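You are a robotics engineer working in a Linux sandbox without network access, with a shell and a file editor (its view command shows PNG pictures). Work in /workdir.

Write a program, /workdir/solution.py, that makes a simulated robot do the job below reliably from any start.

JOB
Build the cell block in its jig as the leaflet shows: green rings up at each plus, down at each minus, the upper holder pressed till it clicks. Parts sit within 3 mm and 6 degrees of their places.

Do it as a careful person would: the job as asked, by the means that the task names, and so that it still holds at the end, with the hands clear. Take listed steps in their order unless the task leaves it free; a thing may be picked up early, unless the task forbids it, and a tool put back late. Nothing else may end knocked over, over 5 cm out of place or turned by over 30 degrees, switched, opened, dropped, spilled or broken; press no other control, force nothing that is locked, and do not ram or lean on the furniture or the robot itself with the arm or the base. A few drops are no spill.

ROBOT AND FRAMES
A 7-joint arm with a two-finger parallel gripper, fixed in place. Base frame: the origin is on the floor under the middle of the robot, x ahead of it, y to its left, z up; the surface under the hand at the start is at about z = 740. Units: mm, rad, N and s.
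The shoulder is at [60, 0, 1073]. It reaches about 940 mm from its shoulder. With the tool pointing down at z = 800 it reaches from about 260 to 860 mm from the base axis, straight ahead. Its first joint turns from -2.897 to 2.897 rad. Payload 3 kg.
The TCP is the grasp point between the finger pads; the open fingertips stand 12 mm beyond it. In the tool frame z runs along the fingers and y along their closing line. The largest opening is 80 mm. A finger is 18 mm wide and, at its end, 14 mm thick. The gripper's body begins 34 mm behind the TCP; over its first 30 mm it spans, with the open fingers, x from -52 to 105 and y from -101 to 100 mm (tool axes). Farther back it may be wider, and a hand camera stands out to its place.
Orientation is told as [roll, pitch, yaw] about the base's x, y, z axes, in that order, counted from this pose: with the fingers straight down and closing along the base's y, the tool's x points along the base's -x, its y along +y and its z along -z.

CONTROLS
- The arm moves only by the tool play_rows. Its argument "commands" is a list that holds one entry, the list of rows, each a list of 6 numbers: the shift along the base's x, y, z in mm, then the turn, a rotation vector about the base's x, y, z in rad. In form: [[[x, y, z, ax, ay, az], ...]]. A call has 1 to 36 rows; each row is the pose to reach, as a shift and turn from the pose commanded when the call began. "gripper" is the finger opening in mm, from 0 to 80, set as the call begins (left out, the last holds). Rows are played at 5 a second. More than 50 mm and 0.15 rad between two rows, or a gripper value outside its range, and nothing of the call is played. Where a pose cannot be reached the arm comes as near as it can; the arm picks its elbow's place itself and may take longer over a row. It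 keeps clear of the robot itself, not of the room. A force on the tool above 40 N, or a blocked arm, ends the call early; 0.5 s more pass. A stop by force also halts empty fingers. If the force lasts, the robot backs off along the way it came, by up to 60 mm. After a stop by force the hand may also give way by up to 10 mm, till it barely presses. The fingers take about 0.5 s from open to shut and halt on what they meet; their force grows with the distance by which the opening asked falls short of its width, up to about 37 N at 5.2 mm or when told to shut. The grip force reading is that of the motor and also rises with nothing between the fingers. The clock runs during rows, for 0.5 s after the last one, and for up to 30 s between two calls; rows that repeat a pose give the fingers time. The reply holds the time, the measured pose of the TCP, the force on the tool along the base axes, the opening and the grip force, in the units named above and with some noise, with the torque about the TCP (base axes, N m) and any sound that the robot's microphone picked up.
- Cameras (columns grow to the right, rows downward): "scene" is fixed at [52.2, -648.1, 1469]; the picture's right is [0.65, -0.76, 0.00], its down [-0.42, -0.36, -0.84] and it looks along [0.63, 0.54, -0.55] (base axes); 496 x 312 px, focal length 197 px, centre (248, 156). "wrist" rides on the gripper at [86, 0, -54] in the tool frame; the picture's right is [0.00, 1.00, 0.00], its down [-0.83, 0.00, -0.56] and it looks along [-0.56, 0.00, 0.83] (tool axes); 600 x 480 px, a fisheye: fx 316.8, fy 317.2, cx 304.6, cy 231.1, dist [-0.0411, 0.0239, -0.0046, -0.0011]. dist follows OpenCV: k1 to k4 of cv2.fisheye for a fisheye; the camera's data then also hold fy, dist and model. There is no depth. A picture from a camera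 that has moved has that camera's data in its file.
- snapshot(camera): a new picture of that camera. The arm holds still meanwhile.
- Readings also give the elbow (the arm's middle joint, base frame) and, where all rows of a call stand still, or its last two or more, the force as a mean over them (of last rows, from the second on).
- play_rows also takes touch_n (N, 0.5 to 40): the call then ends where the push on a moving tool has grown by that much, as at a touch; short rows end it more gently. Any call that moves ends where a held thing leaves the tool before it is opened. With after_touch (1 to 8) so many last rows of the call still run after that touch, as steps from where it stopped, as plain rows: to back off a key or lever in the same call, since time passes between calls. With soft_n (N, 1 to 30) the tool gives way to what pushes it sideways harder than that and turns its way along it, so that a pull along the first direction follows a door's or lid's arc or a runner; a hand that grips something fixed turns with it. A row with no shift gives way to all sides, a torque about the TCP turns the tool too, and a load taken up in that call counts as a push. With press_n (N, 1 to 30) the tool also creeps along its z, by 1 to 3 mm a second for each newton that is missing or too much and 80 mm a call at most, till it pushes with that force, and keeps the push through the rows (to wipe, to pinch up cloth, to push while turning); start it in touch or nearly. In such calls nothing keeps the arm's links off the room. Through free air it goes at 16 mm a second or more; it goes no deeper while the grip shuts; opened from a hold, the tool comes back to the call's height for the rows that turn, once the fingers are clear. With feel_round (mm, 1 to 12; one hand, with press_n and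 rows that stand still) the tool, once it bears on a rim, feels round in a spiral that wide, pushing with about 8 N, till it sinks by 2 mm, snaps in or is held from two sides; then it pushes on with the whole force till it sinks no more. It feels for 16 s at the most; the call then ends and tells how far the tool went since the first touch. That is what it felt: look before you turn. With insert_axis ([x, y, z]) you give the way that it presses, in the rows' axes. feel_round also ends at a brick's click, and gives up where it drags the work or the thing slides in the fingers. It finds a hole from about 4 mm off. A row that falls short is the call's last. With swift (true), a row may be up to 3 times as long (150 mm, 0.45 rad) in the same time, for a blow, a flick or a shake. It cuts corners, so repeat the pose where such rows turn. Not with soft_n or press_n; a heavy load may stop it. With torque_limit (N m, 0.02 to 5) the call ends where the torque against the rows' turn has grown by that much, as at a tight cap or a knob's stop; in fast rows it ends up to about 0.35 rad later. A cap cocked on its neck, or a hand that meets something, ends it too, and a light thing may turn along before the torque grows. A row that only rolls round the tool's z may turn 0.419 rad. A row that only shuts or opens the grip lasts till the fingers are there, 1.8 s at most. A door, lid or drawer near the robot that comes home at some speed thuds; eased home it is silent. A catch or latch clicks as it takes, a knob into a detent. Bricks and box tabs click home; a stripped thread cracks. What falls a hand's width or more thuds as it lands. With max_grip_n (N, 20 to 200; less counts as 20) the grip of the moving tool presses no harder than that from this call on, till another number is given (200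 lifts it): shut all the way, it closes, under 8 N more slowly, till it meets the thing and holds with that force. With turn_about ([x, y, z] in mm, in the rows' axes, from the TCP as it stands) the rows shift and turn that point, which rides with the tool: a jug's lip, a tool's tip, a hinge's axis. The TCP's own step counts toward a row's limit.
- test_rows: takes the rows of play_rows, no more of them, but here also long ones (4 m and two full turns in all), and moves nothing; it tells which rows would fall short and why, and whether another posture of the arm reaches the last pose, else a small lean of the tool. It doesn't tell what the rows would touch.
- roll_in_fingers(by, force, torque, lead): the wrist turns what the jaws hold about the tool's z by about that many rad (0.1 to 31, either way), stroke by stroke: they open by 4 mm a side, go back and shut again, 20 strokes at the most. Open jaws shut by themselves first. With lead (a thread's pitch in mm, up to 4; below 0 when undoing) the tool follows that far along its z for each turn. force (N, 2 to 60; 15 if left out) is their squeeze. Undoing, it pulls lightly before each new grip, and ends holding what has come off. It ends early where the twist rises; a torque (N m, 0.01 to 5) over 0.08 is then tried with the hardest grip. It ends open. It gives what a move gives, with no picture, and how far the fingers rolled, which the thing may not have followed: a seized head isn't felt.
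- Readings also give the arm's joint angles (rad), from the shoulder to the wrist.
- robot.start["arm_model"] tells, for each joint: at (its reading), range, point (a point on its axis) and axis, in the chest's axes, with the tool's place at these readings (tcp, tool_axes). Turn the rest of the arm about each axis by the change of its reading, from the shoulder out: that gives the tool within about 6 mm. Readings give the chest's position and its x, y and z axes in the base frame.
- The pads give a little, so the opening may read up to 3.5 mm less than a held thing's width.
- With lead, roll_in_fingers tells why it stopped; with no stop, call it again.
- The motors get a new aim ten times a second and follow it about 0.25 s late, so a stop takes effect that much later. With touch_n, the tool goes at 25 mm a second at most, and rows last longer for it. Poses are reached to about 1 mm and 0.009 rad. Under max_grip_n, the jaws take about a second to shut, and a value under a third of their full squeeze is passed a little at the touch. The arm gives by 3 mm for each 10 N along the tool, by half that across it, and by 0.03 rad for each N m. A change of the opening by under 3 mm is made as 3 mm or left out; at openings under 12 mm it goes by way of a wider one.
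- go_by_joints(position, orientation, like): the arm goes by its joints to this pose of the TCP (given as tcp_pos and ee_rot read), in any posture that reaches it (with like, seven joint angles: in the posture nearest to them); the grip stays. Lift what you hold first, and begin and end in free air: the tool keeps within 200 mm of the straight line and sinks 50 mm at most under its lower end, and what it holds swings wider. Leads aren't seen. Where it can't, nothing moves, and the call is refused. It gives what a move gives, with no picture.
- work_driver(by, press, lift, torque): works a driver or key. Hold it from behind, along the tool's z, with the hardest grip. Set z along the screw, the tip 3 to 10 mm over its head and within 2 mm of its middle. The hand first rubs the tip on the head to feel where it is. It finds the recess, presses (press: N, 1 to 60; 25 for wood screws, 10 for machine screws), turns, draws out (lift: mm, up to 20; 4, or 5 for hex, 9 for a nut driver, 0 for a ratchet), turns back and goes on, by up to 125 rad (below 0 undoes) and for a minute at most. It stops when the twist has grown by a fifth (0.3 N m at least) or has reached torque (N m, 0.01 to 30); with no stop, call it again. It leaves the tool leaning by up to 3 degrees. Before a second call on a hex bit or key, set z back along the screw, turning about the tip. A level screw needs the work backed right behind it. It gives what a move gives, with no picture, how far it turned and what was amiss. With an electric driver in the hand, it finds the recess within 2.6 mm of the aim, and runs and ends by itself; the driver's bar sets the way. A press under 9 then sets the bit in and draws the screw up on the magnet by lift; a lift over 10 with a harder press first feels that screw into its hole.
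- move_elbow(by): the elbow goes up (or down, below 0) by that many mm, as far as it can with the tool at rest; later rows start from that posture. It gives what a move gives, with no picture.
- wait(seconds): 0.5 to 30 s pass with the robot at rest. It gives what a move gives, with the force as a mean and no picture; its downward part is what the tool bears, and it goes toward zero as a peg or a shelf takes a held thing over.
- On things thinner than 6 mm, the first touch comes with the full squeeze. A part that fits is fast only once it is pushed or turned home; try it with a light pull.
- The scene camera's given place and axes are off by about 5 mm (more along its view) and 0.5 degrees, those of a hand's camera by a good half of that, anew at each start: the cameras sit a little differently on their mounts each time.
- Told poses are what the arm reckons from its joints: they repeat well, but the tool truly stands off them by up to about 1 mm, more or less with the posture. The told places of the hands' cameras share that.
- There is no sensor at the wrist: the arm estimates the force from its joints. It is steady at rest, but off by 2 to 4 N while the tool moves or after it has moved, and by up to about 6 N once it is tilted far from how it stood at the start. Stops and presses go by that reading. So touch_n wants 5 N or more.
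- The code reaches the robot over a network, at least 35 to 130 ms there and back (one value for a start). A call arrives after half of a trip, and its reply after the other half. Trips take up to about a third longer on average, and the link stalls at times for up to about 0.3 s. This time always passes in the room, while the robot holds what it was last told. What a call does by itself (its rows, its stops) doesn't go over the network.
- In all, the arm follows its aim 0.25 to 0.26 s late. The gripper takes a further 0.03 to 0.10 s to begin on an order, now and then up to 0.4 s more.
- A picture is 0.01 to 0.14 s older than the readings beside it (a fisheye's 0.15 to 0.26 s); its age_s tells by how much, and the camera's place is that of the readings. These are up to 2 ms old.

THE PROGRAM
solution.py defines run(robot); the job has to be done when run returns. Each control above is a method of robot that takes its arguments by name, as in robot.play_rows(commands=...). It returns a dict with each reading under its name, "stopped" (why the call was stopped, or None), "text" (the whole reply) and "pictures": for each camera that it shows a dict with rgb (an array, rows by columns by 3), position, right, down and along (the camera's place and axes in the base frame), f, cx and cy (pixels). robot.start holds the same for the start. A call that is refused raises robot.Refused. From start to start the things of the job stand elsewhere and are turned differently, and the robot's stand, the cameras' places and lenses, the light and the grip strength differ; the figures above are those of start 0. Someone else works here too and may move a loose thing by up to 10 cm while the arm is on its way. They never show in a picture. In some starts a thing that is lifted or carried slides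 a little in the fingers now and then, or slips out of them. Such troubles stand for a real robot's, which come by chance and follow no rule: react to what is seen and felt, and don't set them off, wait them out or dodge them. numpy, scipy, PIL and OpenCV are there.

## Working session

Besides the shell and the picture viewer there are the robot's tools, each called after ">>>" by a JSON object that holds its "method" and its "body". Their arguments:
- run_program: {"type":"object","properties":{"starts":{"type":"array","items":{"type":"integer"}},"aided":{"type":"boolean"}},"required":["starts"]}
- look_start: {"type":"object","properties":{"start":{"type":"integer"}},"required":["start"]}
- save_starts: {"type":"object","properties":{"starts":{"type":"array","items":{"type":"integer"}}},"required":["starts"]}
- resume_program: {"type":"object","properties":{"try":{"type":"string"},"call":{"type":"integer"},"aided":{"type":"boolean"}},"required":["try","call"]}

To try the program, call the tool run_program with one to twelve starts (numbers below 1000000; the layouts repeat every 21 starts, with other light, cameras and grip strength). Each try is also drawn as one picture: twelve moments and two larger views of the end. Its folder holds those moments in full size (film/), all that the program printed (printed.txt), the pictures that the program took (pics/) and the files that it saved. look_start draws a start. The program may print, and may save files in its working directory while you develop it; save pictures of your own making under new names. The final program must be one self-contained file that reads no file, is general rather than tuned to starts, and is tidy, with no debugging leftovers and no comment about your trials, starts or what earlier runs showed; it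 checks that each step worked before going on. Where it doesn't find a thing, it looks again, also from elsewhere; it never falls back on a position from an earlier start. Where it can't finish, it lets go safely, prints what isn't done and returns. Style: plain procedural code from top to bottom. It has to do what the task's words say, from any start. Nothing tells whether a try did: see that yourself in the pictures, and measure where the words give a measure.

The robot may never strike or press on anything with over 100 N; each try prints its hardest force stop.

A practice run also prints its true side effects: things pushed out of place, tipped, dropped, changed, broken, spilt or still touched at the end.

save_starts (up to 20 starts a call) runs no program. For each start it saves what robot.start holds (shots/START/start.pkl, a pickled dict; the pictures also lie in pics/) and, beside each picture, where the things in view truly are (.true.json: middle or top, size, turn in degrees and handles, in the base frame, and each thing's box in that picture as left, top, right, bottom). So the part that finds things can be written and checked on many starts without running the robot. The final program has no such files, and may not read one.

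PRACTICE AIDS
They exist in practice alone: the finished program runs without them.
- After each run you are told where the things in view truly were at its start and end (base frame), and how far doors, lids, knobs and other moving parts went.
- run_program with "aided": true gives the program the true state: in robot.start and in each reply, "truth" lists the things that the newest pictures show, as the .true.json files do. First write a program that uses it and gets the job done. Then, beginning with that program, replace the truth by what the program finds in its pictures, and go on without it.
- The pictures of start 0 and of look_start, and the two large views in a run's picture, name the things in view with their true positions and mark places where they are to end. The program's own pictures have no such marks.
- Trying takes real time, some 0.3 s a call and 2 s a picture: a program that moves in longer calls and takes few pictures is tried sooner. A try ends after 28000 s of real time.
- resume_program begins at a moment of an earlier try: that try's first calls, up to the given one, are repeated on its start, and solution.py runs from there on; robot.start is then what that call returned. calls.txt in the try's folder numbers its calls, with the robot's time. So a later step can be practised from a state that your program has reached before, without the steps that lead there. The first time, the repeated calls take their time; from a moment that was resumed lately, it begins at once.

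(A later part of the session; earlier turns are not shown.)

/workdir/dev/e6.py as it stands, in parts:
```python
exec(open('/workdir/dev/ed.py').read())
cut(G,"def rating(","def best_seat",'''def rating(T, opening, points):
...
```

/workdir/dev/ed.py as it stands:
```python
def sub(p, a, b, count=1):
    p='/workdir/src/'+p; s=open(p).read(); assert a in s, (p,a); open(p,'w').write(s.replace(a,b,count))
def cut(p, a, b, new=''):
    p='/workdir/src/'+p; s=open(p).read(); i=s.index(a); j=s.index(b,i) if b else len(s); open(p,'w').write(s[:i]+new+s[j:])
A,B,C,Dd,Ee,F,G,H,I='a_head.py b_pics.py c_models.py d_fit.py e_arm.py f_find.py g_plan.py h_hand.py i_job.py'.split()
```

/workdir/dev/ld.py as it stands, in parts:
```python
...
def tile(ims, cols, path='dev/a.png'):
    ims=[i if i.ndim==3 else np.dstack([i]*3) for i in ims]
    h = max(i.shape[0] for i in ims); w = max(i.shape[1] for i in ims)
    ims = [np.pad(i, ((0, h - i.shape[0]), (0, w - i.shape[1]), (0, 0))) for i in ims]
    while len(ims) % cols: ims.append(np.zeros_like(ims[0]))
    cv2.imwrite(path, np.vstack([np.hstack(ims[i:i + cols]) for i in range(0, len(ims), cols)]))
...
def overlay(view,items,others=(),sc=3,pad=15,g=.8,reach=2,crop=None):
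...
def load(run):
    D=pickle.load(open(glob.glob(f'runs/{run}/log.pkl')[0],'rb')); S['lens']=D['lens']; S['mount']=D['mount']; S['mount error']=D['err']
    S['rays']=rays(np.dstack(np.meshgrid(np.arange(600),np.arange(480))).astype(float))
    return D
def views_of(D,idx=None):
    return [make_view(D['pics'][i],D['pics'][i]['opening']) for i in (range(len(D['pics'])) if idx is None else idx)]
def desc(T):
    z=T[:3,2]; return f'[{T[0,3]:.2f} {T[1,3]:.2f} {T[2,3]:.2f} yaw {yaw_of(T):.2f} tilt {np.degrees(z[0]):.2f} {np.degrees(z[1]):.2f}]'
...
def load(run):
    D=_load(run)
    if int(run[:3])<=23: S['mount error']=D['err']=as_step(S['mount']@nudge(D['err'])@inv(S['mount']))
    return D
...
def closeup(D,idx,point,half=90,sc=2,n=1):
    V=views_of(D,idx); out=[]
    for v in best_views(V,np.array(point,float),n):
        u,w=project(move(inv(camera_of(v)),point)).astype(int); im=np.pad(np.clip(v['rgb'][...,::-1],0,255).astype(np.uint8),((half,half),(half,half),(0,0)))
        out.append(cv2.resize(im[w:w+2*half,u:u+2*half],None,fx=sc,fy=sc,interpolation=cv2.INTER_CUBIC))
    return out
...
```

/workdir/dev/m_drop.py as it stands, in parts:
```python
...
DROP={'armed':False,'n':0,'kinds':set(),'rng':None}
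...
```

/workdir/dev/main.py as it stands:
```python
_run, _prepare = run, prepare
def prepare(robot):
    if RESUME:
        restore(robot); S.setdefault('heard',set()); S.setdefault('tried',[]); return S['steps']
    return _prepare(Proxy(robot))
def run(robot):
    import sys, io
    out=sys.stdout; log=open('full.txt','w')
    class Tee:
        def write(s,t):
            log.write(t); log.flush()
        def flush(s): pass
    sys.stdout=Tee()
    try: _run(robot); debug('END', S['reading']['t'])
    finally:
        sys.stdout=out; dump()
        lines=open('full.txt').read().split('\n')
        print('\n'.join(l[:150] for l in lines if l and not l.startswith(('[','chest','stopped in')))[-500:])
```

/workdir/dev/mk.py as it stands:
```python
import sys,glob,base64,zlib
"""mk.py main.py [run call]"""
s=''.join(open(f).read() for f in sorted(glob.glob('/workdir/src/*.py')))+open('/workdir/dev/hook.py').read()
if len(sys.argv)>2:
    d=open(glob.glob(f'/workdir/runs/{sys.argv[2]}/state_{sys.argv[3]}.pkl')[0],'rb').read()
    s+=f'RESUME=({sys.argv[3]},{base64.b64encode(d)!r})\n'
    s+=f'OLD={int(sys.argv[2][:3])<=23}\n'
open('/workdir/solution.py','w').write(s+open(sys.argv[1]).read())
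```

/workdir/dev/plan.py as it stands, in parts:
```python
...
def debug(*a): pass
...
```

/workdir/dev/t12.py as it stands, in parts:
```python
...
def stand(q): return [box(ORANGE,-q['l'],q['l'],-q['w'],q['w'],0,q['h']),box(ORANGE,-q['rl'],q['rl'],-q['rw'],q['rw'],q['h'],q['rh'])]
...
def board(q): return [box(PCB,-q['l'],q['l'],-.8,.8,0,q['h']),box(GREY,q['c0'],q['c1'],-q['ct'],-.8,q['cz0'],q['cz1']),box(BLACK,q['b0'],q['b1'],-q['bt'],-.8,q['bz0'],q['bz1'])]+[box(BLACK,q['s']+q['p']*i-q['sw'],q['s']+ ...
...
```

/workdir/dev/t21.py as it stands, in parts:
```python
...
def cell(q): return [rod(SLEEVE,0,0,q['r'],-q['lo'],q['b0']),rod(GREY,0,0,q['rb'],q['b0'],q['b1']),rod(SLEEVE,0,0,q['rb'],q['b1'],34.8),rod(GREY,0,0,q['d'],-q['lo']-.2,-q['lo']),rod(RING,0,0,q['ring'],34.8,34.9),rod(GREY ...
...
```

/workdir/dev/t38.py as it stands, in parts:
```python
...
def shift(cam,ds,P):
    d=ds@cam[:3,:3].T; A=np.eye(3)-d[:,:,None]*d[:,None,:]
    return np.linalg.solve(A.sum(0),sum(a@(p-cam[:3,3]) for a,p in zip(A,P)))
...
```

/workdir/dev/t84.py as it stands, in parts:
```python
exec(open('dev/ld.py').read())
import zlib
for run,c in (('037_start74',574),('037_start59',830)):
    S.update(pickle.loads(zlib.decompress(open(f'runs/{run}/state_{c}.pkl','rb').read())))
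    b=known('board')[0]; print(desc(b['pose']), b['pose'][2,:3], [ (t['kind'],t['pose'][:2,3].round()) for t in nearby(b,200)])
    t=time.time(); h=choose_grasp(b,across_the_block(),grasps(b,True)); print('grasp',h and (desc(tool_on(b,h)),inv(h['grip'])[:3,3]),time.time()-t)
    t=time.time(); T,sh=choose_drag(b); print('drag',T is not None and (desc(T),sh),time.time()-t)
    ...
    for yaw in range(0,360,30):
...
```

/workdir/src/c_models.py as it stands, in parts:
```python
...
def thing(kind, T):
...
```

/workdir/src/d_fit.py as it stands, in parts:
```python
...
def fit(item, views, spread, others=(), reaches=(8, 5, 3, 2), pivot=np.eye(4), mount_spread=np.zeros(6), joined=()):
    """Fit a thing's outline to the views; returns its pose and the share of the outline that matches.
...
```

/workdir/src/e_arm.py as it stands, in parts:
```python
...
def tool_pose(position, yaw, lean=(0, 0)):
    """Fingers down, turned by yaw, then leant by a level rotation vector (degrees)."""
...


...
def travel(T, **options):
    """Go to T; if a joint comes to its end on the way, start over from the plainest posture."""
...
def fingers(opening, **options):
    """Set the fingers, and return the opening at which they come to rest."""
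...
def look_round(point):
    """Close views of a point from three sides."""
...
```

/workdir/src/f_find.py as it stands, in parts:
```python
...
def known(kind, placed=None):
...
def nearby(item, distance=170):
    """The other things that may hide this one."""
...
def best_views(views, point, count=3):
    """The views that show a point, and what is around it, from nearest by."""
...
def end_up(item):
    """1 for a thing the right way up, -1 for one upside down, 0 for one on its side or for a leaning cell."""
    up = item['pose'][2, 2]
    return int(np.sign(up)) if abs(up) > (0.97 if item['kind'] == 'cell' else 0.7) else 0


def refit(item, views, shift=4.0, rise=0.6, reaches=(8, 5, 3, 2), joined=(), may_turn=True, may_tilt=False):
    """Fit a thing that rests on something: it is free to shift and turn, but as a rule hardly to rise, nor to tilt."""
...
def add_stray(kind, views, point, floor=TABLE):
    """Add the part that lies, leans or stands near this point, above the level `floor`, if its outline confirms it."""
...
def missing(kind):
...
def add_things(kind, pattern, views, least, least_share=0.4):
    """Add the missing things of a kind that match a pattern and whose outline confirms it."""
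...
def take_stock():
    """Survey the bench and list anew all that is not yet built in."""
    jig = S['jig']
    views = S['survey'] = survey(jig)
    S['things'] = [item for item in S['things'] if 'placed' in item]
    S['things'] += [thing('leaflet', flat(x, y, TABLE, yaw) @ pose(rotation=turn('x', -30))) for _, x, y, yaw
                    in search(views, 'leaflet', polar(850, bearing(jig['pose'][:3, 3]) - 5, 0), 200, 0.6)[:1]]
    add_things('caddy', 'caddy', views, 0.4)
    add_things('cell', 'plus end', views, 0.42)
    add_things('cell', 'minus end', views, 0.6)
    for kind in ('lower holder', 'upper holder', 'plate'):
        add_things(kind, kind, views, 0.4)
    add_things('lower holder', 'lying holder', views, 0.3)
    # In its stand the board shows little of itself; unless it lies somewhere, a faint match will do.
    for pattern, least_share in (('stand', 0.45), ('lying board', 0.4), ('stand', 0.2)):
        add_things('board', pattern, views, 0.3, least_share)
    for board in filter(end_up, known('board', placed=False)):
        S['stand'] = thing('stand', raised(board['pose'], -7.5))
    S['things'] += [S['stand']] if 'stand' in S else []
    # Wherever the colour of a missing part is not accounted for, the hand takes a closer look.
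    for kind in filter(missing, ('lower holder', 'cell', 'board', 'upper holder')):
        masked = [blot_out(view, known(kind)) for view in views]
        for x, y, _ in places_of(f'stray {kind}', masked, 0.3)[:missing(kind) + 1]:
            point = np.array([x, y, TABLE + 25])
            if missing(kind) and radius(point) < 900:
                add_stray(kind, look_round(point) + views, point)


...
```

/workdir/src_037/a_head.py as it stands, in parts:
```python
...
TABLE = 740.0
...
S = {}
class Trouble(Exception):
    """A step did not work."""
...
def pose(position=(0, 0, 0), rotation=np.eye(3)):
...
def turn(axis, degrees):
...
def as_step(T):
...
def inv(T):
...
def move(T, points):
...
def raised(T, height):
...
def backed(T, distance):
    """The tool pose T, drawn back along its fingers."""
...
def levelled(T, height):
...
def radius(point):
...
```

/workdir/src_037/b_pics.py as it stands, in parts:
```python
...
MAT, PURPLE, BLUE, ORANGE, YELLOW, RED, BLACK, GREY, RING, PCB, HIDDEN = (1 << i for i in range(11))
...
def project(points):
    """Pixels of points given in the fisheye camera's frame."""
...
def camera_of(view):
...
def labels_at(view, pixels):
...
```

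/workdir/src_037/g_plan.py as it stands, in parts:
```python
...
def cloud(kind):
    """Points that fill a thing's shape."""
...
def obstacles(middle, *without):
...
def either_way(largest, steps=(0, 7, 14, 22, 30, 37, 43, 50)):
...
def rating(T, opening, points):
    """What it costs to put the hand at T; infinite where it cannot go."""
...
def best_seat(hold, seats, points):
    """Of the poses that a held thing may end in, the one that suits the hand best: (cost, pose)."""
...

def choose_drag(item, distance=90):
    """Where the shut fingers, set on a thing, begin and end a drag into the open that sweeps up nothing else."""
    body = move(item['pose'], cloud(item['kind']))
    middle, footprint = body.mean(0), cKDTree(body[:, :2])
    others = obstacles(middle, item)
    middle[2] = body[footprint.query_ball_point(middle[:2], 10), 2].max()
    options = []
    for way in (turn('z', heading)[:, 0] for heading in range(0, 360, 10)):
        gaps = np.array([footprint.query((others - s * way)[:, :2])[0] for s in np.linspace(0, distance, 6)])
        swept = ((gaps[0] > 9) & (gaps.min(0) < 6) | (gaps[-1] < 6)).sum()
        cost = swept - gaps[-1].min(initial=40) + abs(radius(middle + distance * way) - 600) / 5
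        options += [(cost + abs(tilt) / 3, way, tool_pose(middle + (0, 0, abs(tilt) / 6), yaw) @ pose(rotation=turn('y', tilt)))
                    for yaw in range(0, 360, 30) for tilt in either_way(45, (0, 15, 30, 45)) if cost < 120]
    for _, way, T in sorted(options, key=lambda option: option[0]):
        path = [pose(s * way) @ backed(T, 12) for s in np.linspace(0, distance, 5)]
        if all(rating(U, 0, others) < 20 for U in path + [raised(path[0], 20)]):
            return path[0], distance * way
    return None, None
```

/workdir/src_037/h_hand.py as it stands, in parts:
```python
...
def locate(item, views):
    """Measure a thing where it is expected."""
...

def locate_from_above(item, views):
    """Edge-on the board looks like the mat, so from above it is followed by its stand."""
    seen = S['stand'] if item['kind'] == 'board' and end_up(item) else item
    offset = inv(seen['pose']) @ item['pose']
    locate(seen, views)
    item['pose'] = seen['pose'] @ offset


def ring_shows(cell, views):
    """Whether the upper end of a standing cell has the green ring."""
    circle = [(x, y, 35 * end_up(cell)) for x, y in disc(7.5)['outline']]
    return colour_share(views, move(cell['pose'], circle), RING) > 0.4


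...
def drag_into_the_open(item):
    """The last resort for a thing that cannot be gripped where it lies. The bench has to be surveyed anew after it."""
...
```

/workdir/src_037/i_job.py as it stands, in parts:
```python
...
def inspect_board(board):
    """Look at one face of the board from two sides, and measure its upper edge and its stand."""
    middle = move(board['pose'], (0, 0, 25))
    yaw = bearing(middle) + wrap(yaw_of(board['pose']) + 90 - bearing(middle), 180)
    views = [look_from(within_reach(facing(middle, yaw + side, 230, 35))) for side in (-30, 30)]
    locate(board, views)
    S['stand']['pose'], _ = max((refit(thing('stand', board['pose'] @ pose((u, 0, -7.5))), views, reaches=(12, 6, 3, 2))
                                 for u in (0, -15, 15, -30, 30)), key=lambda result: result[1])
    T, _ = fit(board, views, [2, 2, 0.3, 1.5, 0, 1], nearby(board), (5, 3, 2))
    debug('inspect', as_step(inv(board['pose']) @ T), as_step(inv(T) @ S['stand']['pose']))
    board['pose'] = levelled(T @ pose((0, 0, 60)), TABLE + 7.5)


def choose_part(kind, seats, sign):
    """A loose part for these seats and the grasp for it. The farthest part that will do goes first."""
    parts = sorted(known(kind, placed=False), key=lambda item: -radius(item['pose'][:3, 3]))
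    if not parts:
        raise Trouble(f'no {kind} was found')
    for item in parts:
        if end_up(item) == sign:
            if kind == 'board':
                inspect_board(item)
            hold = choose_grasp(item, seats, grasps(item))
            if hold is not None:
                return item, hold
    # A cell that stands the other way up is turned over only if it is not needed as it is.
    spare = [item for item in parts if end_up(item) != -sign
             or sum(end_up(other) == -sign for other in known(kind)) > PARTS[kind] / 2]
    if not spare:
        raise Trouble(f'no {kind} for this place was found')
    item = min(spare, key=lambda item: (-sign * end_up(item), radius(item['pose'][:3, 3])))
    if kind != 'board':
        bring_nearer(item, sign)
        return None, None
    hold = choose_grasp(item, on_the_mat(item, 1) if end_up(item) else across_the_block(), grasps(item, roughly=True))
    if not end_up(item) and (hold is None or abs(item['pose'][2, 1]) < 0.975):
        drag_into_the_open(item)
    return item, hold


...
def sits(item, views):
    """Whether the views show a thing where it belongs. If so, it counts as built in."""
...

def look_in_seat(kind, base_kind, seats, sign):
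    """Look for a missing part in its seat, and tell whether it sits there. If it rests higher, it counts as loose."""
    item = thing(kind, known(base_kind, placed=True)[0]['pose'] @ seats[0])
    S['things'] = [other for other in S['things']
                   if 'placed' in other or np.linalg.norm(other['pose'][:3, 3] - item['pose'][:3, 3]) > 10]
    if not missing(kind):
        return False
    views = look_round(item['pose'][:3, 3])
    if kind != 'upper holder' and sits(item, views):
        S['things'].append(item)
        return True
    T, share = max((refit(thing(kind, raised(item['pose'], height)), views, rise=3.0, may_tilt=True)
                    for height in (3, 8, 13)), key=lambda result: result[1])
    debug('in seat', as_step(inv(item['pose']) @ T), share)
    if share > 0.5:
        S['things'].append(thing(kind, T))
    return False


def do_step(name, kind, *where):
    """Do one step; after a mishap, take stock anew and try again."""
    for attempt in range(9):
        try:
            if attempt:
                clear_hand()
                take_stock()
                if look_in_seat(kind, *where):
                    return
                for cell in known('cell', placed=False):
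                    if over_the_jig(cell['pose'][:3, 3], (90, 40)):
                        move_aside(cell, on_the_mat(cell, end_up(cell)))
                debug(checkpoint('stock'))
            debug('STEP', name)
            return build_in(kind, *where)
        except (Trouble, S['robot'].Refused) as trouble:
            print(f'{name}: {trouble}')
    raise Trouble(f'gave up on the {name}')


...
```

```bash
cd /workdir && python - <<'E'
exec(open('/workdir/dev/ed.py').read())
cut(G,"def choose_drag",None,'''def choose_drag(item, distance=90):
    """Where the shut fingers, set on a thing, begin a drag into the open that sweeps up nothing else, and its shift."""
    body = move(item['pose'], cloud(item['kind']))
    middle, footprint = body.mean(0), cKDTree(body[:, :2])
    others = obstacles(middle, item)
    spots = [middle, middle + 0.6 * (min(body, key=radius) - middle)]
    spots = [np.r_[spot[:2], body[footprint.query_ball_point(spot[:2], 10), 2].max(initial=TABLE)] for spot in spots]
    options = []
    for way in (turn('z', heading)[:, 0] for heading in range(0, 360, 10)):
        gaps = np.array([footprint.query((others - s * way)[:, :2])[0] for s in np.linspace(0, distance, 6)])
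        swept = ((gaps[0] > 9) & (gaps.min(0) < 6) | (gaps[-1] < 6)).sum()
        cost = swept - gaps[-1].min(initial=40) + abs(radius(middle + distance * way) - 600) / 5
        options += [(cost + abs(tilt) / 3 + 25 * k, way,
                     tool_pose(spot + (0, 0, abs(tilt) / 6), yaw) @ pose(rotation=turn('y', tilt)))
                    for k, spot in enumerate(spots) for yaw in range(0, 360, 30)
                    for tilt in either_way(45, (0, 15, 30, 45)) if cost < 120]
    for _, way, T in sorted(options, key=lambda option: option[0]):
        path = [pose(s * way) @ backed(T, 12) for s in np.linspace(0, distance, 5)]
        if all(rating(U, 0, others) < 20 for U in path + [raised(path[0], 20)]):
            return path[0], distance * way
    return None, None
''')
sub(F,"""for one on its side or for a leaning cell.\"\"\"
    up = item['pose'][2, 2]
    return int(np.sign(up)) if abs(up) > (0.97 if item['kind'] == 'cell' else 0.7) else 0
""","""for one on its side or a leaning cell or board.\"\"\"
    up = item['pose'][2, 2]
    return int(np.sign(up)) if abs(up) > (0.97 if item['kind'] in ('cell', 'board') else 0.7) else 0


def in_its_stand(board):
    return end_up(board) and any(np.linalg.norm((board['pose'] - stand['pose'])[:2, 3]) < 35 for stand in known('stand'))
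""")
cut(H,"def locate_from_above","def ring_shows",'''def locate_from_above(item, views):
    """Edge-on the board looks like the mat, so from above it can only be followed by its stand."""
    if item['kind'] != 'board' or not end_up(item):
        locate(item, views)
    elif in_its_stand(item):
        offset = inv(S['stand']['pose']) @ item['pose']
        locate(S['stand'], views)
        item['pose'] = S['stand']['pose'] @ offset


''')
cut(I,"    S['stand']['pose'], _ = max((refit","def choose_part","""    height = TABLE + 7.5 * (board['pose'][2, 3] > TABLE + 4)
    if in_its_stand(board):
        fits = [refit(thing('stand', board['pose'] @ pose((u, 0, -7.5))), views, reaches=(12, 6, 3, 2))
                for u in (0, -15, 15, -30, 30)]
        S['stand']['pose'], _ = max(fits, key=lambda result: result[1])
    T, _ = fit(board, views, [2, 2, 0.3, 1.5, 0, 1], nearby(board), (5, 3, 2))
    debug('inspect', as_step(inv(board['pose']) @ T), as_step(inv(T) @ S['stand']['pose']))
    board['pose'] = levelled(T @ pose((0, 0, 60)), height)


""")
sub(I,"""    if not end_up(item) and (hold is None or abs(item['pose'][2, 1]) < 0.975):
        drag_into_the_open(item)
""","""    propped = abs(item['pose'][2, 1]) < 0.975
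    if not end_up(item) and (hold is None or propped and choose_drag(item)[0] is not None):
        drag_into_the_open(item)
""")
cut(I,"def look_in_seat","def do_step",'''def look_in_seat(kind, base_kind, seats, sign):
    """Look for a missing part in its seat, and tell whether it sits there. Elsewhere on the block it counts as loose."""
    item = thing(kind, known(base_kind, placed=True)[0]['pose'] @ seats[0])
    middle, block = item['pose'][:3, 3], S['jig']['pose'][:3, 3]
    S['things'] = [other for other in S['things']
                   if 'placed' in other or other['kind'] != kind or np.linalg.norm(other['pose'][:3, 3] - middle) > 10]
    if not missing(kind):
        return False
    views = look_round(middle)
    if kind != 'upper holder' and sits(item, views):
        S['things'].append(item)
        return True
    add_stray(kind, views, middle + (0, 0, 8), move(item['pose'], cloud(kind))[:, 2].min())
    for u in (0, -60, 60):
        if missing(kind):
            add_stray(kind, views, move(S['jig']['pose'], (u, 0, 85)), block[2] + 72)
    return False


''')
sub(I,"for attempt in range(9):","for attempt in range(12):")
E
python dev/t84.py | grep -E '^(grasp|drag)'; python dev/mk.py dev/main.py 037_start54 818; grep -n CHECKPOINT runs/037_start54/full.txt | tail -9 | head -3;  grep -n -B2 -A3 'slipped' runs/037_start54/full.txt | tail -12; ls runs/037_start54/*.pkl | tail -12
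```

```text
grasp ('[686.65 536.03 771.38 yaw 8.56 tilt 28.60 -12.99]', array([-60.,  14.,  33.])) 0.14037346839904785
drag False 0.21732735633850098
grasp None 0.16456866264343262
drag False 0.8494930267333984
303:[731 p180] CHECKPOINT 
316:[778 p193] CHECKPOINT stock
327:[818 p207] CHECKPOINT stock
314-[757 p184] >> stopped in row 6: the held thing left the tool; the commande {'heard': 'thud'} [526.9, 348.9, 920.2]
315:board: the board slipped out of the fingers
316-[778 p193] CHECKPOINT stock
317-[778 p193] STEP board
318-[778 p193] PART board [540.6  384.72 742.54] [71.79  0.    0.  ] [-0. 13. 33.]
--
322-[789 p195] pick board [-0.1  -0.05  4.05 -0.    0.17  0.15] width 64.8 42.1
323-[791 p195] >> stopped in row 16: the held thing left the tool; the command {} [592.9, 80.8, 919.2]
324:board: the board slipped out of the fingers
325-[818 p207] placed [ 0.28  0.13 -8.1 ] [ 0.    0.   -6.17] 0.06
326-[818 p207] in seat [  1.61  -1.14 -11.7   -1.71   8.38  -4.42] 0.06666666666666667
327-[818 p207] CHECKPOINT stock
runs/037_start54/state_584.pkl
runs/037_start54/state_654.pkl
runs/037_start54/state_731.pkl
runs/037_start54/state_778.pkl
runs/037_start54/state_818.pkl
runs/037_start54/state_845.pkl
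runs/037_start54/state_85.pkl
runs/037_start54/state_872.pkl
runs/037_start54/state_901.pkl
runs/037_start54/state_928.pkl
runs/037_start54/state_955.pkl
runs/037_start54/state_982.pkl
```

```bash
cd /workdir && cat dev/m_one.py; python dev/mk.py dev/m_one.py 037_start54 818
```

```text
_run, _prepare = run, prepare
def prepare(robot):
    if RESUME:
        restore(robot); S.setdefault('heard',set()); S.setdefault('tried',[]); return S['steps']
    return _prepare(Proxy(robot))
def run(robot):
    import sys, io
    out=sys.stdout; log=open('full.txt','w')
    class Tee:
        def write(s,t):
            log.write(t); log.flush()
        def flush(s): pass
    sys.stdout=Tee()
    try: _run(robot); debug('END', S['reading']['t'])
    finally:
        sys.stdout=out; dump()
        lines=open('full.txt').read().split('\n')
        print('\n'.join(l[:150] for l in lines if l and not l.startswith(('[','chest','stopped in')))[-500:])
NSTEPS=1
_prep1=prepare
def prepare(robot):
    return _prep1(robot)[:NSTEPS]
```

>>> {"method": "resume_program", "body": {"try": "037_start54", "call": 818}}

```text
start 54: the program ran to its end; ended at 2092 s after 204 calls; force stops 0; side effects: none; picture: runs/038_start54/film.png
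truly, at the start (base frame, mm): black lower holder middle [744.0, 199.0, 776.0], turned 136.0 degrees; green sensing board middle [671.0, 534.0, 781.0], turned -30.0 degrees; banded cell middle [873.0, -192.0, 775.0], turned 40.0 degrees; banded cell middle [681.0, -211.0, 781.0], turned -31.0 degrees; banded cell middle [724.0, -260.0, 781.0], turned 110.0 degrees; banded cell middle [678.0, -256.0, 781.0], turned 63.0 degrees; banded cell middle [762.0, -88.0, 775.0], turned 153.0 degrees; banded cell middle [500.0, 363.0, 775.0], turned -57.0 degrees; banded cell middle [685.0, -165.0, 781.0], turned -125.0 degrees; banded cell middle [729.0, 338.0, 781.0], turned -177.0 degrees; banded cell middle [736.0, 384.0, 781.0], turned 89.0 degrees; banded cell middle [559.0, 443.0, 775.0], turned 1.0 degrees; banded cell middle [690.0, 391.0, 781.0], turned 42.0 degrees; tabbed nickel plate middle [547.0, -186.0, 750.0], turned 179.0 degrees; tabbed nickel plate middle [809.0, -295.0, 750.0], turned -23.0 degrees; tabbed nickel plate middle [541.0, -350.0, 750.0], turned -96.0 degrees
truly, at the end (base frame, mm): black lower holder middle [595.0, 99.0, 786.0], turned 90.0 degrees; green sensing board middle [596.0, 99.0, 785.0], turned -90.0 degrees; banded cell middle [578.0, 62.0, 787.0], turned -178.0 degrees; banded cell middle [578.0, 161.0, 787.0], turned -48.0 degrees; banded cell middle [613.0, 38.0, 787.0], turned -176.0 degrees; banded cell middle [578.0, 136.0, 787.0], turned 178.0 degrees; banded cell middle [613.0, 111.0, 787.0], turned 169.0 degrees; banded cell middle [578.0, 111.0, 787.0], turned -101.0 degrees; banded cell middle [578.0, 87.0, 787.0], turned -85.0 degrees; banded cell middle [613.0, 136.0, 787.0], turned -147.0 degrees; banded cell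 middle [613.0, 161.0, 787.0], turned 177.0 degrees; banded cell middle [613.0, 62.0, 787.0], turned -30.0 degrees; banded cell middle [613.0, 87.0, 787.0], turned 72.0 degrees; banded cell middle [578.0, 38.0, 787.0], turned -110.0 degrees; tabbed nickel plate middle [547.0, -186.0, 750.0], turned 179.0 degrees; tabbed nickel plate middle [809.0, -295.0, 750.0], turned -23.0 degrees
board: no board was found
board: the board slipped out of the fingers
board: the board could not be gripped and has been dragged into the open
board: the fingers missed the board
board: the fingers missed the board
The cell block is built.
```

```bash
cd /workdir && grep -v -E 'CHECKPOINT|straight' runs/038_start54/full.txt | cut -c1-190
```

```text
[818 p-1] STEP board
board: no board was found
[845 p11] stray [595.64 138.87 765.  ] board [576.70 155.23 825.78 yaw 17.18 tilt 16.92 -54.74] [0.18, 0.91, 0.2, 0.19, 0.53, 0.15]
[845 p11] STEP board
[845 p11] PART board [576.7  155.23 825.78] [17.18  0.06 -0.07] [-0. 13. 33.]
[847 p12] locate board [-0.11  0.04  0.23] 0.84
[849 p13] locate board [ 0.09  0.28 -0.31] 0.88
[849 p13] locate board [-0.02 -0.12  0.12] 0.87
[856 p13] pick board [ 0.74 -0.08  3.99  0.03  0.09 -0.3 ] width 64.8 41.9
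[860 p13] >> stopped in row 5: the held thing left the tool; the commande {} [596.5, 28.3, 856.2]
board: the board slipped out of the fingers
[881 p22] propped board [615.31 13.64 762.94 yaw 25.21 tilt 23.69 -50.09] 0.503448275862069 0.6788154897494305
[881 p22] STEP board
[881 p22] drag board [628.51 -20.10 774.74 yaw 90.00 tilt 0.00 28.65] [ 30.78 -84.57   0.  ]
[884 p22] touch [628.50 -20.20 771.40 yaw 89.87 tilt 0.06 28.82] [-0.3, -1.1, 2.2]
[885 p22] dragged [659.60 -102.40 755.20 yaw 90.10 tilt -0.17 29.01] [-3.5, 4.2, 7.7]
board: the board could not be gripped and has been dragged into the open
[906 p31] STEP board
[906 p31] PART board [580.24 -27.95 745.4 ] [18.89  0.    0.  ] [-60.  11.  33.]
[908 p32] locate board [-0.45  0.37  1.61] 0.65
[910 p33] propped board [578.33 -28.41 749.66 yaw 19.00 tilt 18.74 -53.90] 0.5714285714285714 0.8761061946902655
[910 p33] locate board [-1.47 -0.83  2.65] 0.88
[910 p33] locate board [ 0.22 -0.04  0.14] 0.84
[917 p33] pick board [ 0.13 -0.32 -1.83 -0.03 -0.2   0.24] width 14.8 41.8
board: the fingers missed the board
[938 p42] STEP board
[938 p42] PART board [582.98 -34.84 745.34] [22.  0.  0.] [-60.  11.  33.]
[940 p43] locate board [-1.15  0.21  1.57] 0.75
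[942 p44] propped board [580.90 -35.19 749.35 yaw 22.15 tilt 21.68 -52.84] 0.5903614457831325 0.8461538461538461
[942 p44] locate board [-0.93 -0.56  2.44] 0.85
[942 p44] locate board [-0.   -0.12  0.2 ] 0.84
[946 p44] pick board [ 0.25 -0.17 -1.15 -0.08  0.12 -0.02] width 14.8 41.8
board: the fingers missed the board
[967 p53] STEP board
[967 p53] PART board [591.11 -46.14 743.16] [19.1  0.   0. ] [-40.  11.  33.]
[969 p54] locate board [-0.78 -0.21  0.73] 0.84
[971 p55] locate board [ 0.07  0.04 -0.2 ] 0.85
[971 p55] locate board [-0.06 -0.02  0.13] 0.84
[975 p55] pick board [-0.02 -0.37  2.11  0.23  0.17  0.2 ] width 64.8 41.7
[981 p55] landed [-0.87  0.02 -0.53 -0.29 -0.29  0.17] [0.7, -0.5, 7.6]
[985 p56] locate board [1.07 0.3  0.56] 0.92
[992 p56] pick board [-0.25 -0.11 -0.34  0.08 -0.09  0.17] width 0.6 41.5
[999 p56] landed [-0.35 -0.73 -7.86  0.29  0.26 -0.12] [1.1, -1.3, 1.3]
[1006 p56] pick board [-0.23  0.21 -0.3  -0.11 -0.06 -0.11] width 0.6 42.2
[1009 p57] board [-0.    0.14 -0.    0.11  0.   -0.03] 0.86 overhang 0.3499999999999943
[1009 p57] base [-0.24 -0.45  0.73  0.    0.   -0.19] 0.8
[1011 p57] settled [-0.07  0.18  0.11 -0.   -0.17 -0.17] [1.4, -0.5, 1.8]
[1013 p57] threaded 1.4 [ 0.23 -0.12 -0.19  0.06 -0.46  0.12] [0.8, -0.9, 2.3]
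[1014 p57] down [-0.27  0.17  0.71  0.06 -0.34  0.12] [1.2, -0.8, 2.6]
[1015 p58] overhang -0.4000000000000057
[1019 p59] placed [ 0.57 -1.56  1.69] [ 0.    0.   -0.11] 0.68
The cell block is built.
[1022 p59] END 2091.5
```

```bash
cd /workdir && python dev/mk.py dev/m_one.py 037_start72 527
```

```text
(no output)
```

>>> {"method": "resume_program", "body": {"try": "037_start72", "call": 527}}

```text
start 72: the program ran to its end; ended at 1146 s after 59 calls; force stops 0; side effects: none; picture: runs/039_start72/film.png
truly, at the start (base frame, mm): black lower holder middle [732.0, 199.0, 776.0], turned -77.0 degrees; green sensing board middle [739.0, 525.0, 781.0], turned 21.0 degrees; banded cell middle [870.0, -182.0, 775.0], turned -3.0 degrees; banded cell middle [667.0, -211.0, 781.0], turned -33.0 degrees; banded cell middle [708.0, -262.0, 781.0], turned 108.0 degrees; banded cell middle [662.0, -257.0, 781.0], turned 61.0 degrees; banded cell middle [810.0, -81.0, 775.0], turned 173.0 degrees; banded cell middle [703.0, 340.0, 775.0], turned -9.0 degrees; banded cell middle [672.0, -165.0, 781.0], turned -127.0 degrees; banded cell middle [630.0, 345.0, 781.0], turned -176.0 degrees; banded cell middle [794.0, 336.0, 775.0], turned -98.0 degrees; banded cell middle [597.0, 443.0, 781.0], turned -51.0 degrees; banded cell middle [591.0, 397.0, 781.0], turned 43.0 degrees; banded cell middle [643.0, 437.0, 781.0], turned -4.0 degrees; tabbed nickel plate middle [526.0, -131.0, 750.0], turned -135.0 degrees; tabbed nickel plate middle [580.0, -260.0, 750.0], turned 15.0 degrees
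truly, at the end (base frame, mm): black lower holder middle [596.0, 100.0, 786.0], turned -90.0 degrees; green sensing board middle [596.0, 100.0, 785.0], turned 90.0 degrees; banded cell middle [614.0, 161.0, 787.0], turned 118.0 degrees; banded cell middle [578.0, 63.0, 787.0], turned -87.0 degrees; banded cell middle [613.0, 87.0, 787.0], turned -177.0 degrees; banded cell middle [578.0, 87.0, 787.0], turned 122.0 degrees; banded cell middle [613.0, 63.0, 787.0], turned -171.0 degrees; banded cell middle [578.0, 161.0, 787.0], turned -40.0 degrees; banded cell middle [578.0, 38.0, 787.0], turned 51.0 degrees; banded cell middle [613.0, 38.0, 787.0], turned -148.0 degrees; banded cell middle [613.0, 112.0, 787.0], turned -113.0 degrees; banded cell middle [578.0, 112.0, 787.0], turned -70.0 degrees; banded cell middle [578.0, 137.0, 787.0], turned 101.0 degrees; banded cell middle [613.0, 137.0, 787.0], turned 25.0 degrees; tabbed nickel plate middle [526.0, -131.0, 750.0], turned -135.0 degrees; tabbed nickel plate middle [580.0, -260.0, 750.0], turned 15.0 degrees
board: no board was found
The cell block is built.
```

```bash
cd /workdir && grep -v -E 'CHECKPOINT|straight' runs/039_start72/full.txt | cut -c1-190 | head -50; python dev/mk.py dev/m_one.py 037_start74 574
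```

```text
[527 p-1] STEP board
board: no board was found
[554 p11] stray [399.59 470.06 765.  ] board [400.94 445.82 739.41 yaw 75.02 tilt 0.20 0.12] [0.65, 0.67, 0.67, 0.4, 0.42, 0.42]
[554 p11] STEP board
[559 p13] locate board [-0.32 -0.07 -0.35] 0.73
[559 p13] inspect [ 0.03 -0.4  -0.19 -1.27  0.   -0.15] [ 165.3  -305.38   -3.53    1.1     0.37  -54.16]
[559 p13] PART board [399.94 446.14 740.  ] [74.86  0.    0.  ] [-0.  0. 67.]
[566 p15] pick board [-0.5   0.28  0.1   0.   -0.11  0.04] width 0.7 36.9
[569 p16] board [-0.   -0.16 -0.   -0.48  0.   -0.17] 0.89 overhang 0.8499999999999943
[569 p16] base [0.37 0.03 0.82 0.   0.   0.14] 0.76
[575 p16] settled [-0.19 -0.05  0.13  0.21  0.23  0.43] [-2.2, -0.7, -2.1]
[577 p16] threaded 1.4 [ 0.21 -0.35  0.03 -0.08  0.23  0.32] [-2.0, -1.4, -3.1]
[578 p16] down [ 0.01  0.36  1.13 -0.19  0.12  0.09] [-2.9, 0.6, 2.4]
[579 p17] overhang 0.09999999999999432
[583 p18] placed [ 0.54 -0.29  1.73] [0.   0.   0.05] 0.71
The cell block is built.
[586 p18] END 1145.7
```

>>> {"method": "resume_program", "body": {"try": "037_start74", "call": 574}}

```text
start 74: the program ran to its end; ended at 1255 s after 62 calls; force stops 0; side effects: none; picture: runs/040_start74/film.png
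truly, at the start (base frame, mm): black lower holder middle [718.0, 317.0, 776.0], turned -6.0 degrees; green sensing board middle [749.0, 577.0, 781.0], turned 1.0 degrees; banded cell middle [788.0, -154.0, 775.0], turned -114.0 degrees; banded cell middle [675.0, -139.0, 781.0], turned -19.0 degrees; banded cell middle [727.0, -178.0, 781.0], turned 122.0 degrees; banded cell middle [682.0, -185.0, 781.0], turned 75.0 degrees; banded cell middle [812.0, -93.0, 775.0], turned -117.0 degrees; banded cell middle [563.0, 317.0, 775.0], turned -112.0 degrees; banded cell middle [668.0, -94.0, 781.0], turned -113.0 degrees; banded cell middle [725.0, 402.0, 781.0], turned -166.0 degrees; banded cell middle [803.0, 449.0, 775.0], turned -149.0 degrees; banded cell middle [675.0, 492.0, 781.0], turned -41.0 degrees; banded cell middle [677.0, 446.0, 781.0], turned 53.0 degrees; banded cell middle [721.0, 494.0, 781.0], turned 6.0 degrees; tabbed nickel plate middle [531.0, -114.0, 750.0], turned 75.0 degrees; tabbed nickel plate middle [500.0, -270.0, 750.0], turned 69.0 degrees
truly, at the end (base frame, mm): black lower holder middle [596.0, 149.0, 786.0], turned -90.0 degrees; green sensing board middle [596.0, 149.0, 785.0], turned -90.0 degrees; banded cell middle [613.0, 112.0, 787.0], turned -84.0 degrees; banded cell middle [578.0, 211.0, 787.0], turned -49.0 degrees; banded cell middle [578.0, 186.0, 787.0], turned -146.0 degrees; banded cell middle [578.0, 137.0, 787.0], turned 178.0 degrees; banded cell middle [613.0, 162.0, 787.0], turned -99.0 degrees; banded cell middle [578.0, 162.0, 787.0], turned -141.0 degrees; banded cell middle [578.0, 88.0, 787.0], turned -12.0 degrees; banded cell middle [613.0, 137.0, 787.0], turned -138.0 degrees; banded cell middle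 [613.0, 211.0, 787.0], turned 151.0 degrees; banded cell middle [578.0, 112.0, 787.0], turned -118.0 degrees; banded cell middle [614.0, 88.0, 787.0], turned 82.0 degrees; banded cell middle [613.0, 186.0, 787.0], turned 31.0 degrees; tabbed nickel plate middle [531.0, -114.0, 750.0], turned 75.0 degrees; tabbed nickel plate middle [500.0, -270.0, 750.0], turned 69.0 degrees
The cell block is built.
```

```bash
cd /workdir && grep -v -E 'CHECKPOINT|straight' runs/040_start74/full.txt | cut -c1-190 | head -60
```

```text
[574 p-1] STEP board
[574 p-1] PART board [746.64 564.19 749.19] [184.06 -13.75 -30.28] [-60.  14.  33.]
[577 p0] locate board [-0.43  0.24 -1.03] 0.83
[579 p1] locate board [-0.53  0.12  0.08] 0.86
[579 p1] locate board [0.06 0.08 0.4 ] 0.81
[586 p1] pick board [ 0.63 -0.17  2.66 -0.01 -0.18 -0.31] width 64.8 36.5
[592 p1] landed [-0.41 -0.01  0.5   0.05  0.15 -0.09] [-0.3, -1.2, 5.3]
[596 p2] locate board [1.92 0.32 0.46] 0.92
[603 p2] pick board [-0.32 -0.28  0.38 -0.08  0.21  0.1 ] width 0.9 37.3
[609 p2] landed [-0.89 -0.84 -7.68  0.11 -0.33  0.  ] [-0.8, -0.6, 2.5]
[616 p2] pick board [-0.01  0.28  0.4   0.11  0.4  -0.  ] width 0.7 36.5
[619 p3] board [ 0.   -0.12  0.   -0.31  0.   -0.01] 0.85 overhang 0.09999999999999432
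[619 p3] base [-0.38  0.01  1.18  0.    0.   -0.07] 0.82
[625 p3] settled [-0.32 -0.28  0.11 -0.08 -0.   -0.13] [-1.2, 1.5, 0.2]
[627 p3] threaded 1.4 [ 0.27  0.22  0.31 -0.02 -0.23  0.27] [0.1, 1.3, 0.3]
[628 p3] down [-0.03  0.62  0.7  -0.19 -0.11  0.27] [-4.2, 0.8, 2.6]
[629 p4] overhang 0.09999999999999432
[633 p5] placed [ 0.43 -1.85  2.3 ] [ 0.    0.   -0.15] 0.76
The cell block is built.
[636 p5] END 1254.9
```

```bash
cd /workdir && cat > dev/at.py <<'E'
# dev only: lets go of things over given places of the jig, to practise the recovery
_hover_over, _do_step = hover_over, do_step
ARMED=[False]
def do_step(*a):
    ARMED[0]=True
    return _do_step(*a)
def hover_over(item, base, seats):
    if ARMED[0] and SPOTS:
        ARMED[0]=False; spot=SPOTS.pop(0)
        if spot is not None:
            u,v,a=spot
            _, seat = best_seat(item['hold'], [base['pose'] @ s for s in seats], obstacles(base['pose'][:3, 3], item))
            T=seat@inv(item['grip']); T=pose(np.r_[move(S['jig']['pose'],(u,v,0))[:2],920], turn('z',a)@T[:3,:3])
            travel(T); debug('FORCED DROP',item['kind'],spot)
            S['held']=None; fingers(min(80,max(item['hold']['width']+8,14)))
            raise Trouble(f"the {item['kind']} was dropped on purpose")
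    return _hover_over(item, base, seats)
E
mkat(){ (echo "SPOTS=$1"; cat dev/at.py dev/main.py; echo "NSTEPS=$2"; tail -3 dev/m_one.py) > dev/m_at.py; python dev/mk.py dev/m_at.py $3 $4; }; declare -f mkat > dev/fn.sh; mkat "[(20,10,25),(60,40,-20),(-95,-30,30)]" 3 037_start58 828
```

```text
(no output)
```

>>> {"method": "resume_program", "body": {"try": "037_start58", "call": 828}}

```text
start 58: the program ran to its end; ended at 2226 s after 282 calls; force stops 0; side effects: none; picture: runs/041_start58/film.png
truly, at the start (base frame, mm): black lower holder middle [729.0, 205.0, 776.0], turned 70.0 degrees; green sensing board middle [719.0, 525.0, 781.0], turned 3.0 degrees; banded cell middle [846.0, -150.0, 775.0], turned -70.0 degrees; banded cell middle [540.0, -213.0, 775.0], turned 101.0 degrees; banded cell middle [711.0, -264.0, 781.0], turned 116.0 degrees; banded cell middle [665.0, -266.0, 781.0], turned 69.0 degrees; banded cell middle [779.0, -136.0, 775.0], turned 82.0 degrees; banded cell middle [623.0, 267.0, 775.0], turned 136.0 degrees; banded cell middle [662.0, -174.0, 781.0], turned -119.0 degrees; banded cell middle [739.0, 339.0, 781.0], turned -160.0 degrees; banded cell middle [807.0, 439.0, 775.0], turned 57.0 degrees; banded cell middle [553.0, 378.0, 775.0], turned -70.0 degrees; banded cell middle [688.0, 379.0, 781.0], turned 59.0 degrees; banded cell middle [727.0, 430.0, 781.0], turned 12.0 degrees; tabbed nickel plate middle [651.0, -400.0, 750.0], turned -165.0 degrees; tabbed nickel plate middle [912.0, -197.0, 750.0], turned 85.0 degrees
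truly, at the end (base frame, mm): black lower holder middle [594.0, 99.0, 786.0], turned 90.0 degrees; banded cell middle [577.0, 38.0, 787.0], turned -146.0 degrees; tabbed nickel plate middle [606.0, 80.0, 838.0], turned -66.0 degrees; tabbed nickel plate middle [912.0, -197.0, 750.0], turned 85.0 degrees; tabbed nickel plate middle [888.0, -294.0, 750.0], turned 84.0 degrees; blue upper holder middle [595.0, 99.0, 821.0], turned 90.0 degrees
e is out of reach
nickel plate 1: the plate is out of reach
nickel plate 1: the plate is out of reach
nickel plate 1: the plate is out of reach
nickel plate 1: the plate is out of reach
nickel plate 1: the plate is out of reach
nickel plate 1: the plate is not where it was
nickel plate 1: the plate is out of reach
nickel plate 1: the plate is out of reach
nickel plate 1: the arm stopped: out of reach
Stopped: gave up on the nickel plate 1. Not done: nickel plate 1; nickel plate 2; nickel plate 3
```

```bash
cd /workdir && grep -v -E 'CHECKPOINT|straight|locate|settled|base|grip' runs/041_start58/full.txt | cut -c1-190 | head -70
```

```text
[828 p-1] STEP nickel plate 1
[830 p0] PART plate [ 651.16 -398.75  740.04] [15.54  0.    0.  ] [-0.  0. 15.]
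[841 p2] pick plate [-0.1   0.15  0.35  0.    0.11 -0.02] width 1.0 32.6
[843 p2] FORCED DROP plate (20, 10, 25)
nickel plate 1: the plate was dropped on purpose
[865 p11] STEP nickel plate 1
nickel plate 1: the plate is out of reach
[888 p21] STEP nickel plate 1
nickel plate 1: the plate is out of reach
[911 p31] STEP nickel plate 1
nickel plate 1: the plate is out of reach
[934 p41] STEP nickel plate 1
nickel plate 1: the plate is out of reach
[957 p51] STEP nickel plate 1
nickel plate 1: the plate is out of reach
[982 p61] STEP nickel plate 1
nickel plate 1: the plate is out of reach
[1005 p71] STEP nickel plate 1
nickel plate 1: the plate is out of reach
[1028 p81] STEP nickel plate 1
[1030 p82] PART plate [240.89 229.3  739.85] [0.08 0.   0.  ] [-0.  0. 15.]
nickel plate 1: the plate is not where it was
[1053 p92] STEP nickel plate 1
nickel plate 1: the plate is out of reach
[1076 p102] STEP nickel plate 1
nickel plate 1: the plate is out of reach
[1099 p112] STEP nickel plate 1
[1103 p113] PART plate [240.83 231.01 739.56] [180.12   0.     0.  ] [ 0. -0. 15.]
nickel plate 1: the arm stopped: out of reach
Stopped: gave up on the nickel plate 1. Not done: nickel plate 1; nickel plate 2; nickel plate 3
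[1110 p113] END 2225.7
```

```bash
cd /workdir && cat > dev/t85.py <<'E'
exec(open('dev/ld.py').read())
D=load('041_start58')
ims=[]
for n in (12,22,32,82):
    th=D['pics'][n]['things']; P=[t for t in th if t['kind']=='plate']; print([desc(t['pose']) for t in P])
    ph=min(P,key=lambda t:radius(t['pose'][:3,3])); V=best_views(views_of(D,range(n-9,n)),ph['pose'][:3,3])
    S['things']=th; print(refit(ph,V)[1])
    ims+=[overlay(v,[ph],[],3,40) for v in V[:1]]
ims+=closeup(D,[12],(606,80,830),110,2)
tile(ims,5)
E
python dev/t85.py
```

```text
['[888.39 -292.27 739.67 yaw 83.95 tilt 0.00 0.00]', '[912.61 -195.06 739.83 yaw 84.83 tilt 0.00 0.00]', '[884.79 -29.04 742.26 yaw -2.18 tilt 0.00 0.00]']
0.44
['[912.18 -195.51 739.99 yaw 84.80 tilt 0.00 0.00]', '[888.13 -292.62 739.80 yaw 83.92 tilt 0.00 0.00]', '[890.56 -32.49 740.60 yaw 88.10 tilt 0.00 0.00]']
0.4473684210526316
['[912.21 -195.74 739.50 yaw 84.83 tilt 0.00 0.00]', '[887.52 -292.39 740.50 yaw 83.91 tilt 0.00 0.00]', '[885.28 -28.65 741.56 yaw -2.50 tilt 0.00 0.00]']
0.46357615894039733
['[911.95 -195.33 740.38 yaw 84.75 tilt 0.00 0.00]', '[888.11 -292.39 739.91 yaw 83.92 tilt 0.00 0.00]', '[240.89 229.30 739.85 yaw 0.08 tilt 0.00 0.00]']
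0.4117647058823529
```

View /workdir/dev/a.png

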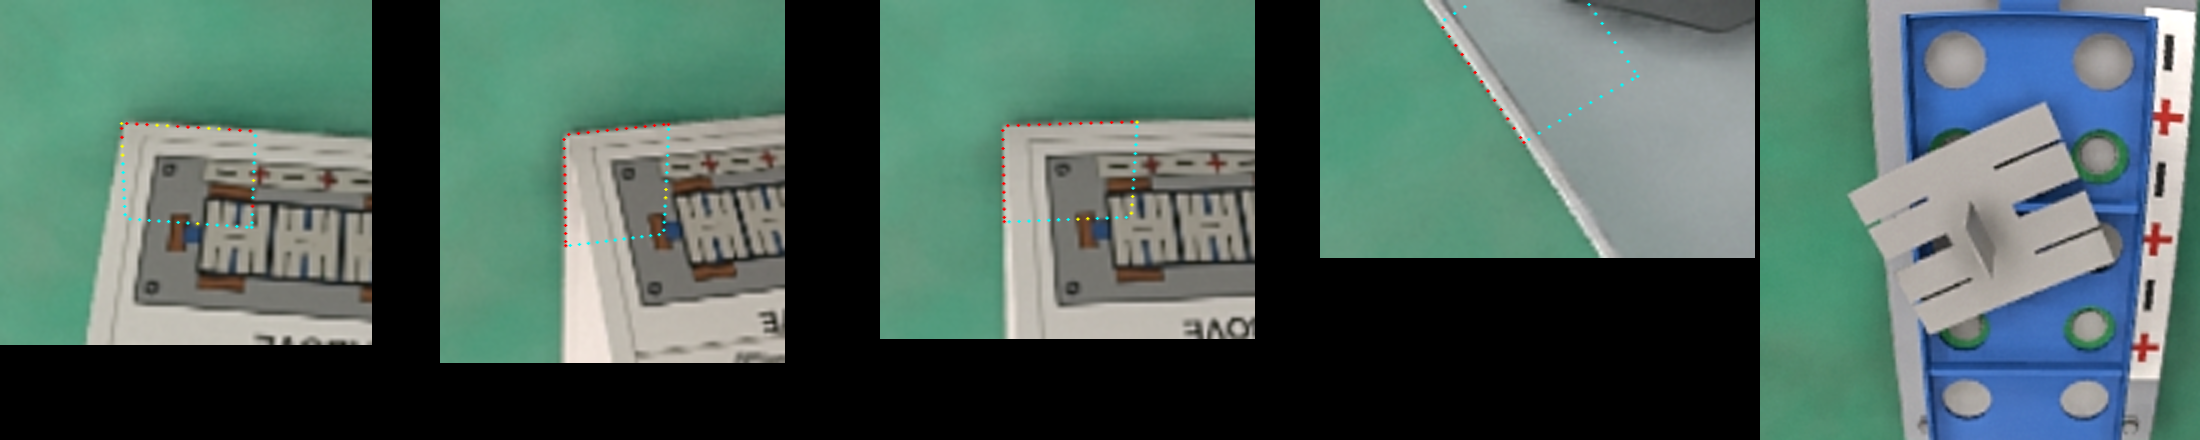

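```bash
cd /workdir && cat > dev/t86.py <<'E'
exec(open('dev/ld.py').read())
def samp(v,P):
    px=project(move(inv(camera_of(v)),P)); ok=labels_at(v,px)==GREY
    rgb=cv2.GaussianBlur(v['rgb'],(0,0),.6)
    c=rgb[np.clip(np.rint(px[:,1]).astype(int),0,479),np.clip(np.rint(px[:,0]).astype(int),0,599)][ok]
    return c
for run in sorted(glob.glob('runs/031_*')+glob.glob('runs/037_*')):
    D=load(os.path.basename(run)); th=D['pics'][16]['things']; V=views_of(D,range(6,16))
    jig=[t for t in th if t['kind']=='jig'][0]
    J=np.vstack([samp(v,move(jig['pose'],[(u,w,0) for u in range(-100,101,5) for w in (44,48)])) for v in best_views(V,jig['pose'][:3,3])])
    Pl=np.vstack([samp(v,move(t['pose'],[(u,w,0) for u in range(-18,19,3) for w in (-8,-4,4,8)])) for t in th if t['kind']=='plate' for v in best_views(V,t['pose'][:3,3])])
    f=lambda c:np.percentile(100*(c[:,0]-c[:,2])/c[:,1],[5,50,95]).round(1)
    print(run[5:],'jig',f(J),np.median(J[:,1]).round(),'plate',f(Pl),np.median(Pl[:,1]).round())
E
python dev/t86.py
```

```text
031_start42 jig [-3.  -1.8  9.8] 160.0 plate [4.  6.2 9.4] 164.0
031_start43 jig [-3.1 -0.1 13.6] 156.0 plate [4.9 8.3 9.8] 164.0
031_start44 jig [-3.3 -0.8 12.9] 160.0 plate [4.8 6.9 8.9] 161.0
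031_start45 jig [-2.7 -1.6 14.3] 159.0 plate [3.6 6.9 9.2] 164.0
031_start46 jig [-3.4 -1.7 15.9] 156.0 plate [3.9 6.5 8.8] 159.0
031_start47 jig [-4.1 -2.5 14.5] 162.0 plate [1.5 5.4 8. ] 163.0
031_start48 jig [-3.7 -2.3 16.4] 159.0 plate [2.4 4.8 7.4] 165.0
031_start49 jig [-5.  -3.9  8.3] 161.0 plate [-0.2  3.4  6.5] 164.0
031_start50 jig [-3.9 -2.7  8.9] 160.0 plate [2.9 4.6 7.8] 164.0
031_start51 jig [-3.7 -2.2  5. ] 158.0 plate [2.8 4.7 5.8] 164.0
031_start52 jig [-2.7 -1.1  6.9] 156.0 plate [3.1 5.2 6.9] 160.0
031_start53 jig [-3.3 -1.5 15.9] 158.0 plate [3.4 5.9 9.5] 159.0
037_start54 jig [-4.1 -3.3 11.9] 161.0 plate [1.2 3.5 6. ] 165.0
037_start55 jig [-3.9 -2.  11.2] 161.0 plate [4.2 5.7 8.3] 160.0
037_start58 jig [-2.8 -0.5  7.7] 156.0 plate [4.9 8.3 9.6] 164.0
037_start59 jig [-3.4 -2.  11.6] 161.0 plate [3.5 5.3 7.3] 159.0
037_start64 jig [-4.  -0.5  9.9] 159.0 plate [4.6 7.  8.1] 161.0
037_start72 jig [-3.4 -0.5  8.8] 158.0 plate [4.1 7.5 9.1] 164.0
037_start73 jig [-3.4 -2.3  5.5] 157.0 plate [3.4 5.2 7.4] 160.0
037_start74 jig [-3.6 -1.5 11.9] 159.0 plate [3.5 6.4 9. ] 163.0
```

```bash
cd /workdir && python - <<'E'
exec(open('/workdir/dev/ed.py').read())
sub(F,"""    for kind in ('lower holder', 'upper holder', 'plate'):
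        add_things(kind, kind, views, 0.4)
""","""    for kind, least_share in (('lower holder', 0.4), ('upper holder', 0.4), ('plate', 0.55)):
        add_things(kind, kind, views, 0.4, least_share)
""")
E
. dev/fn.sh; mkat "[(20,10,25),(60,40,-20),(-95,-30,30)]" 3 037_start58 828
```

```text
(no output)
```

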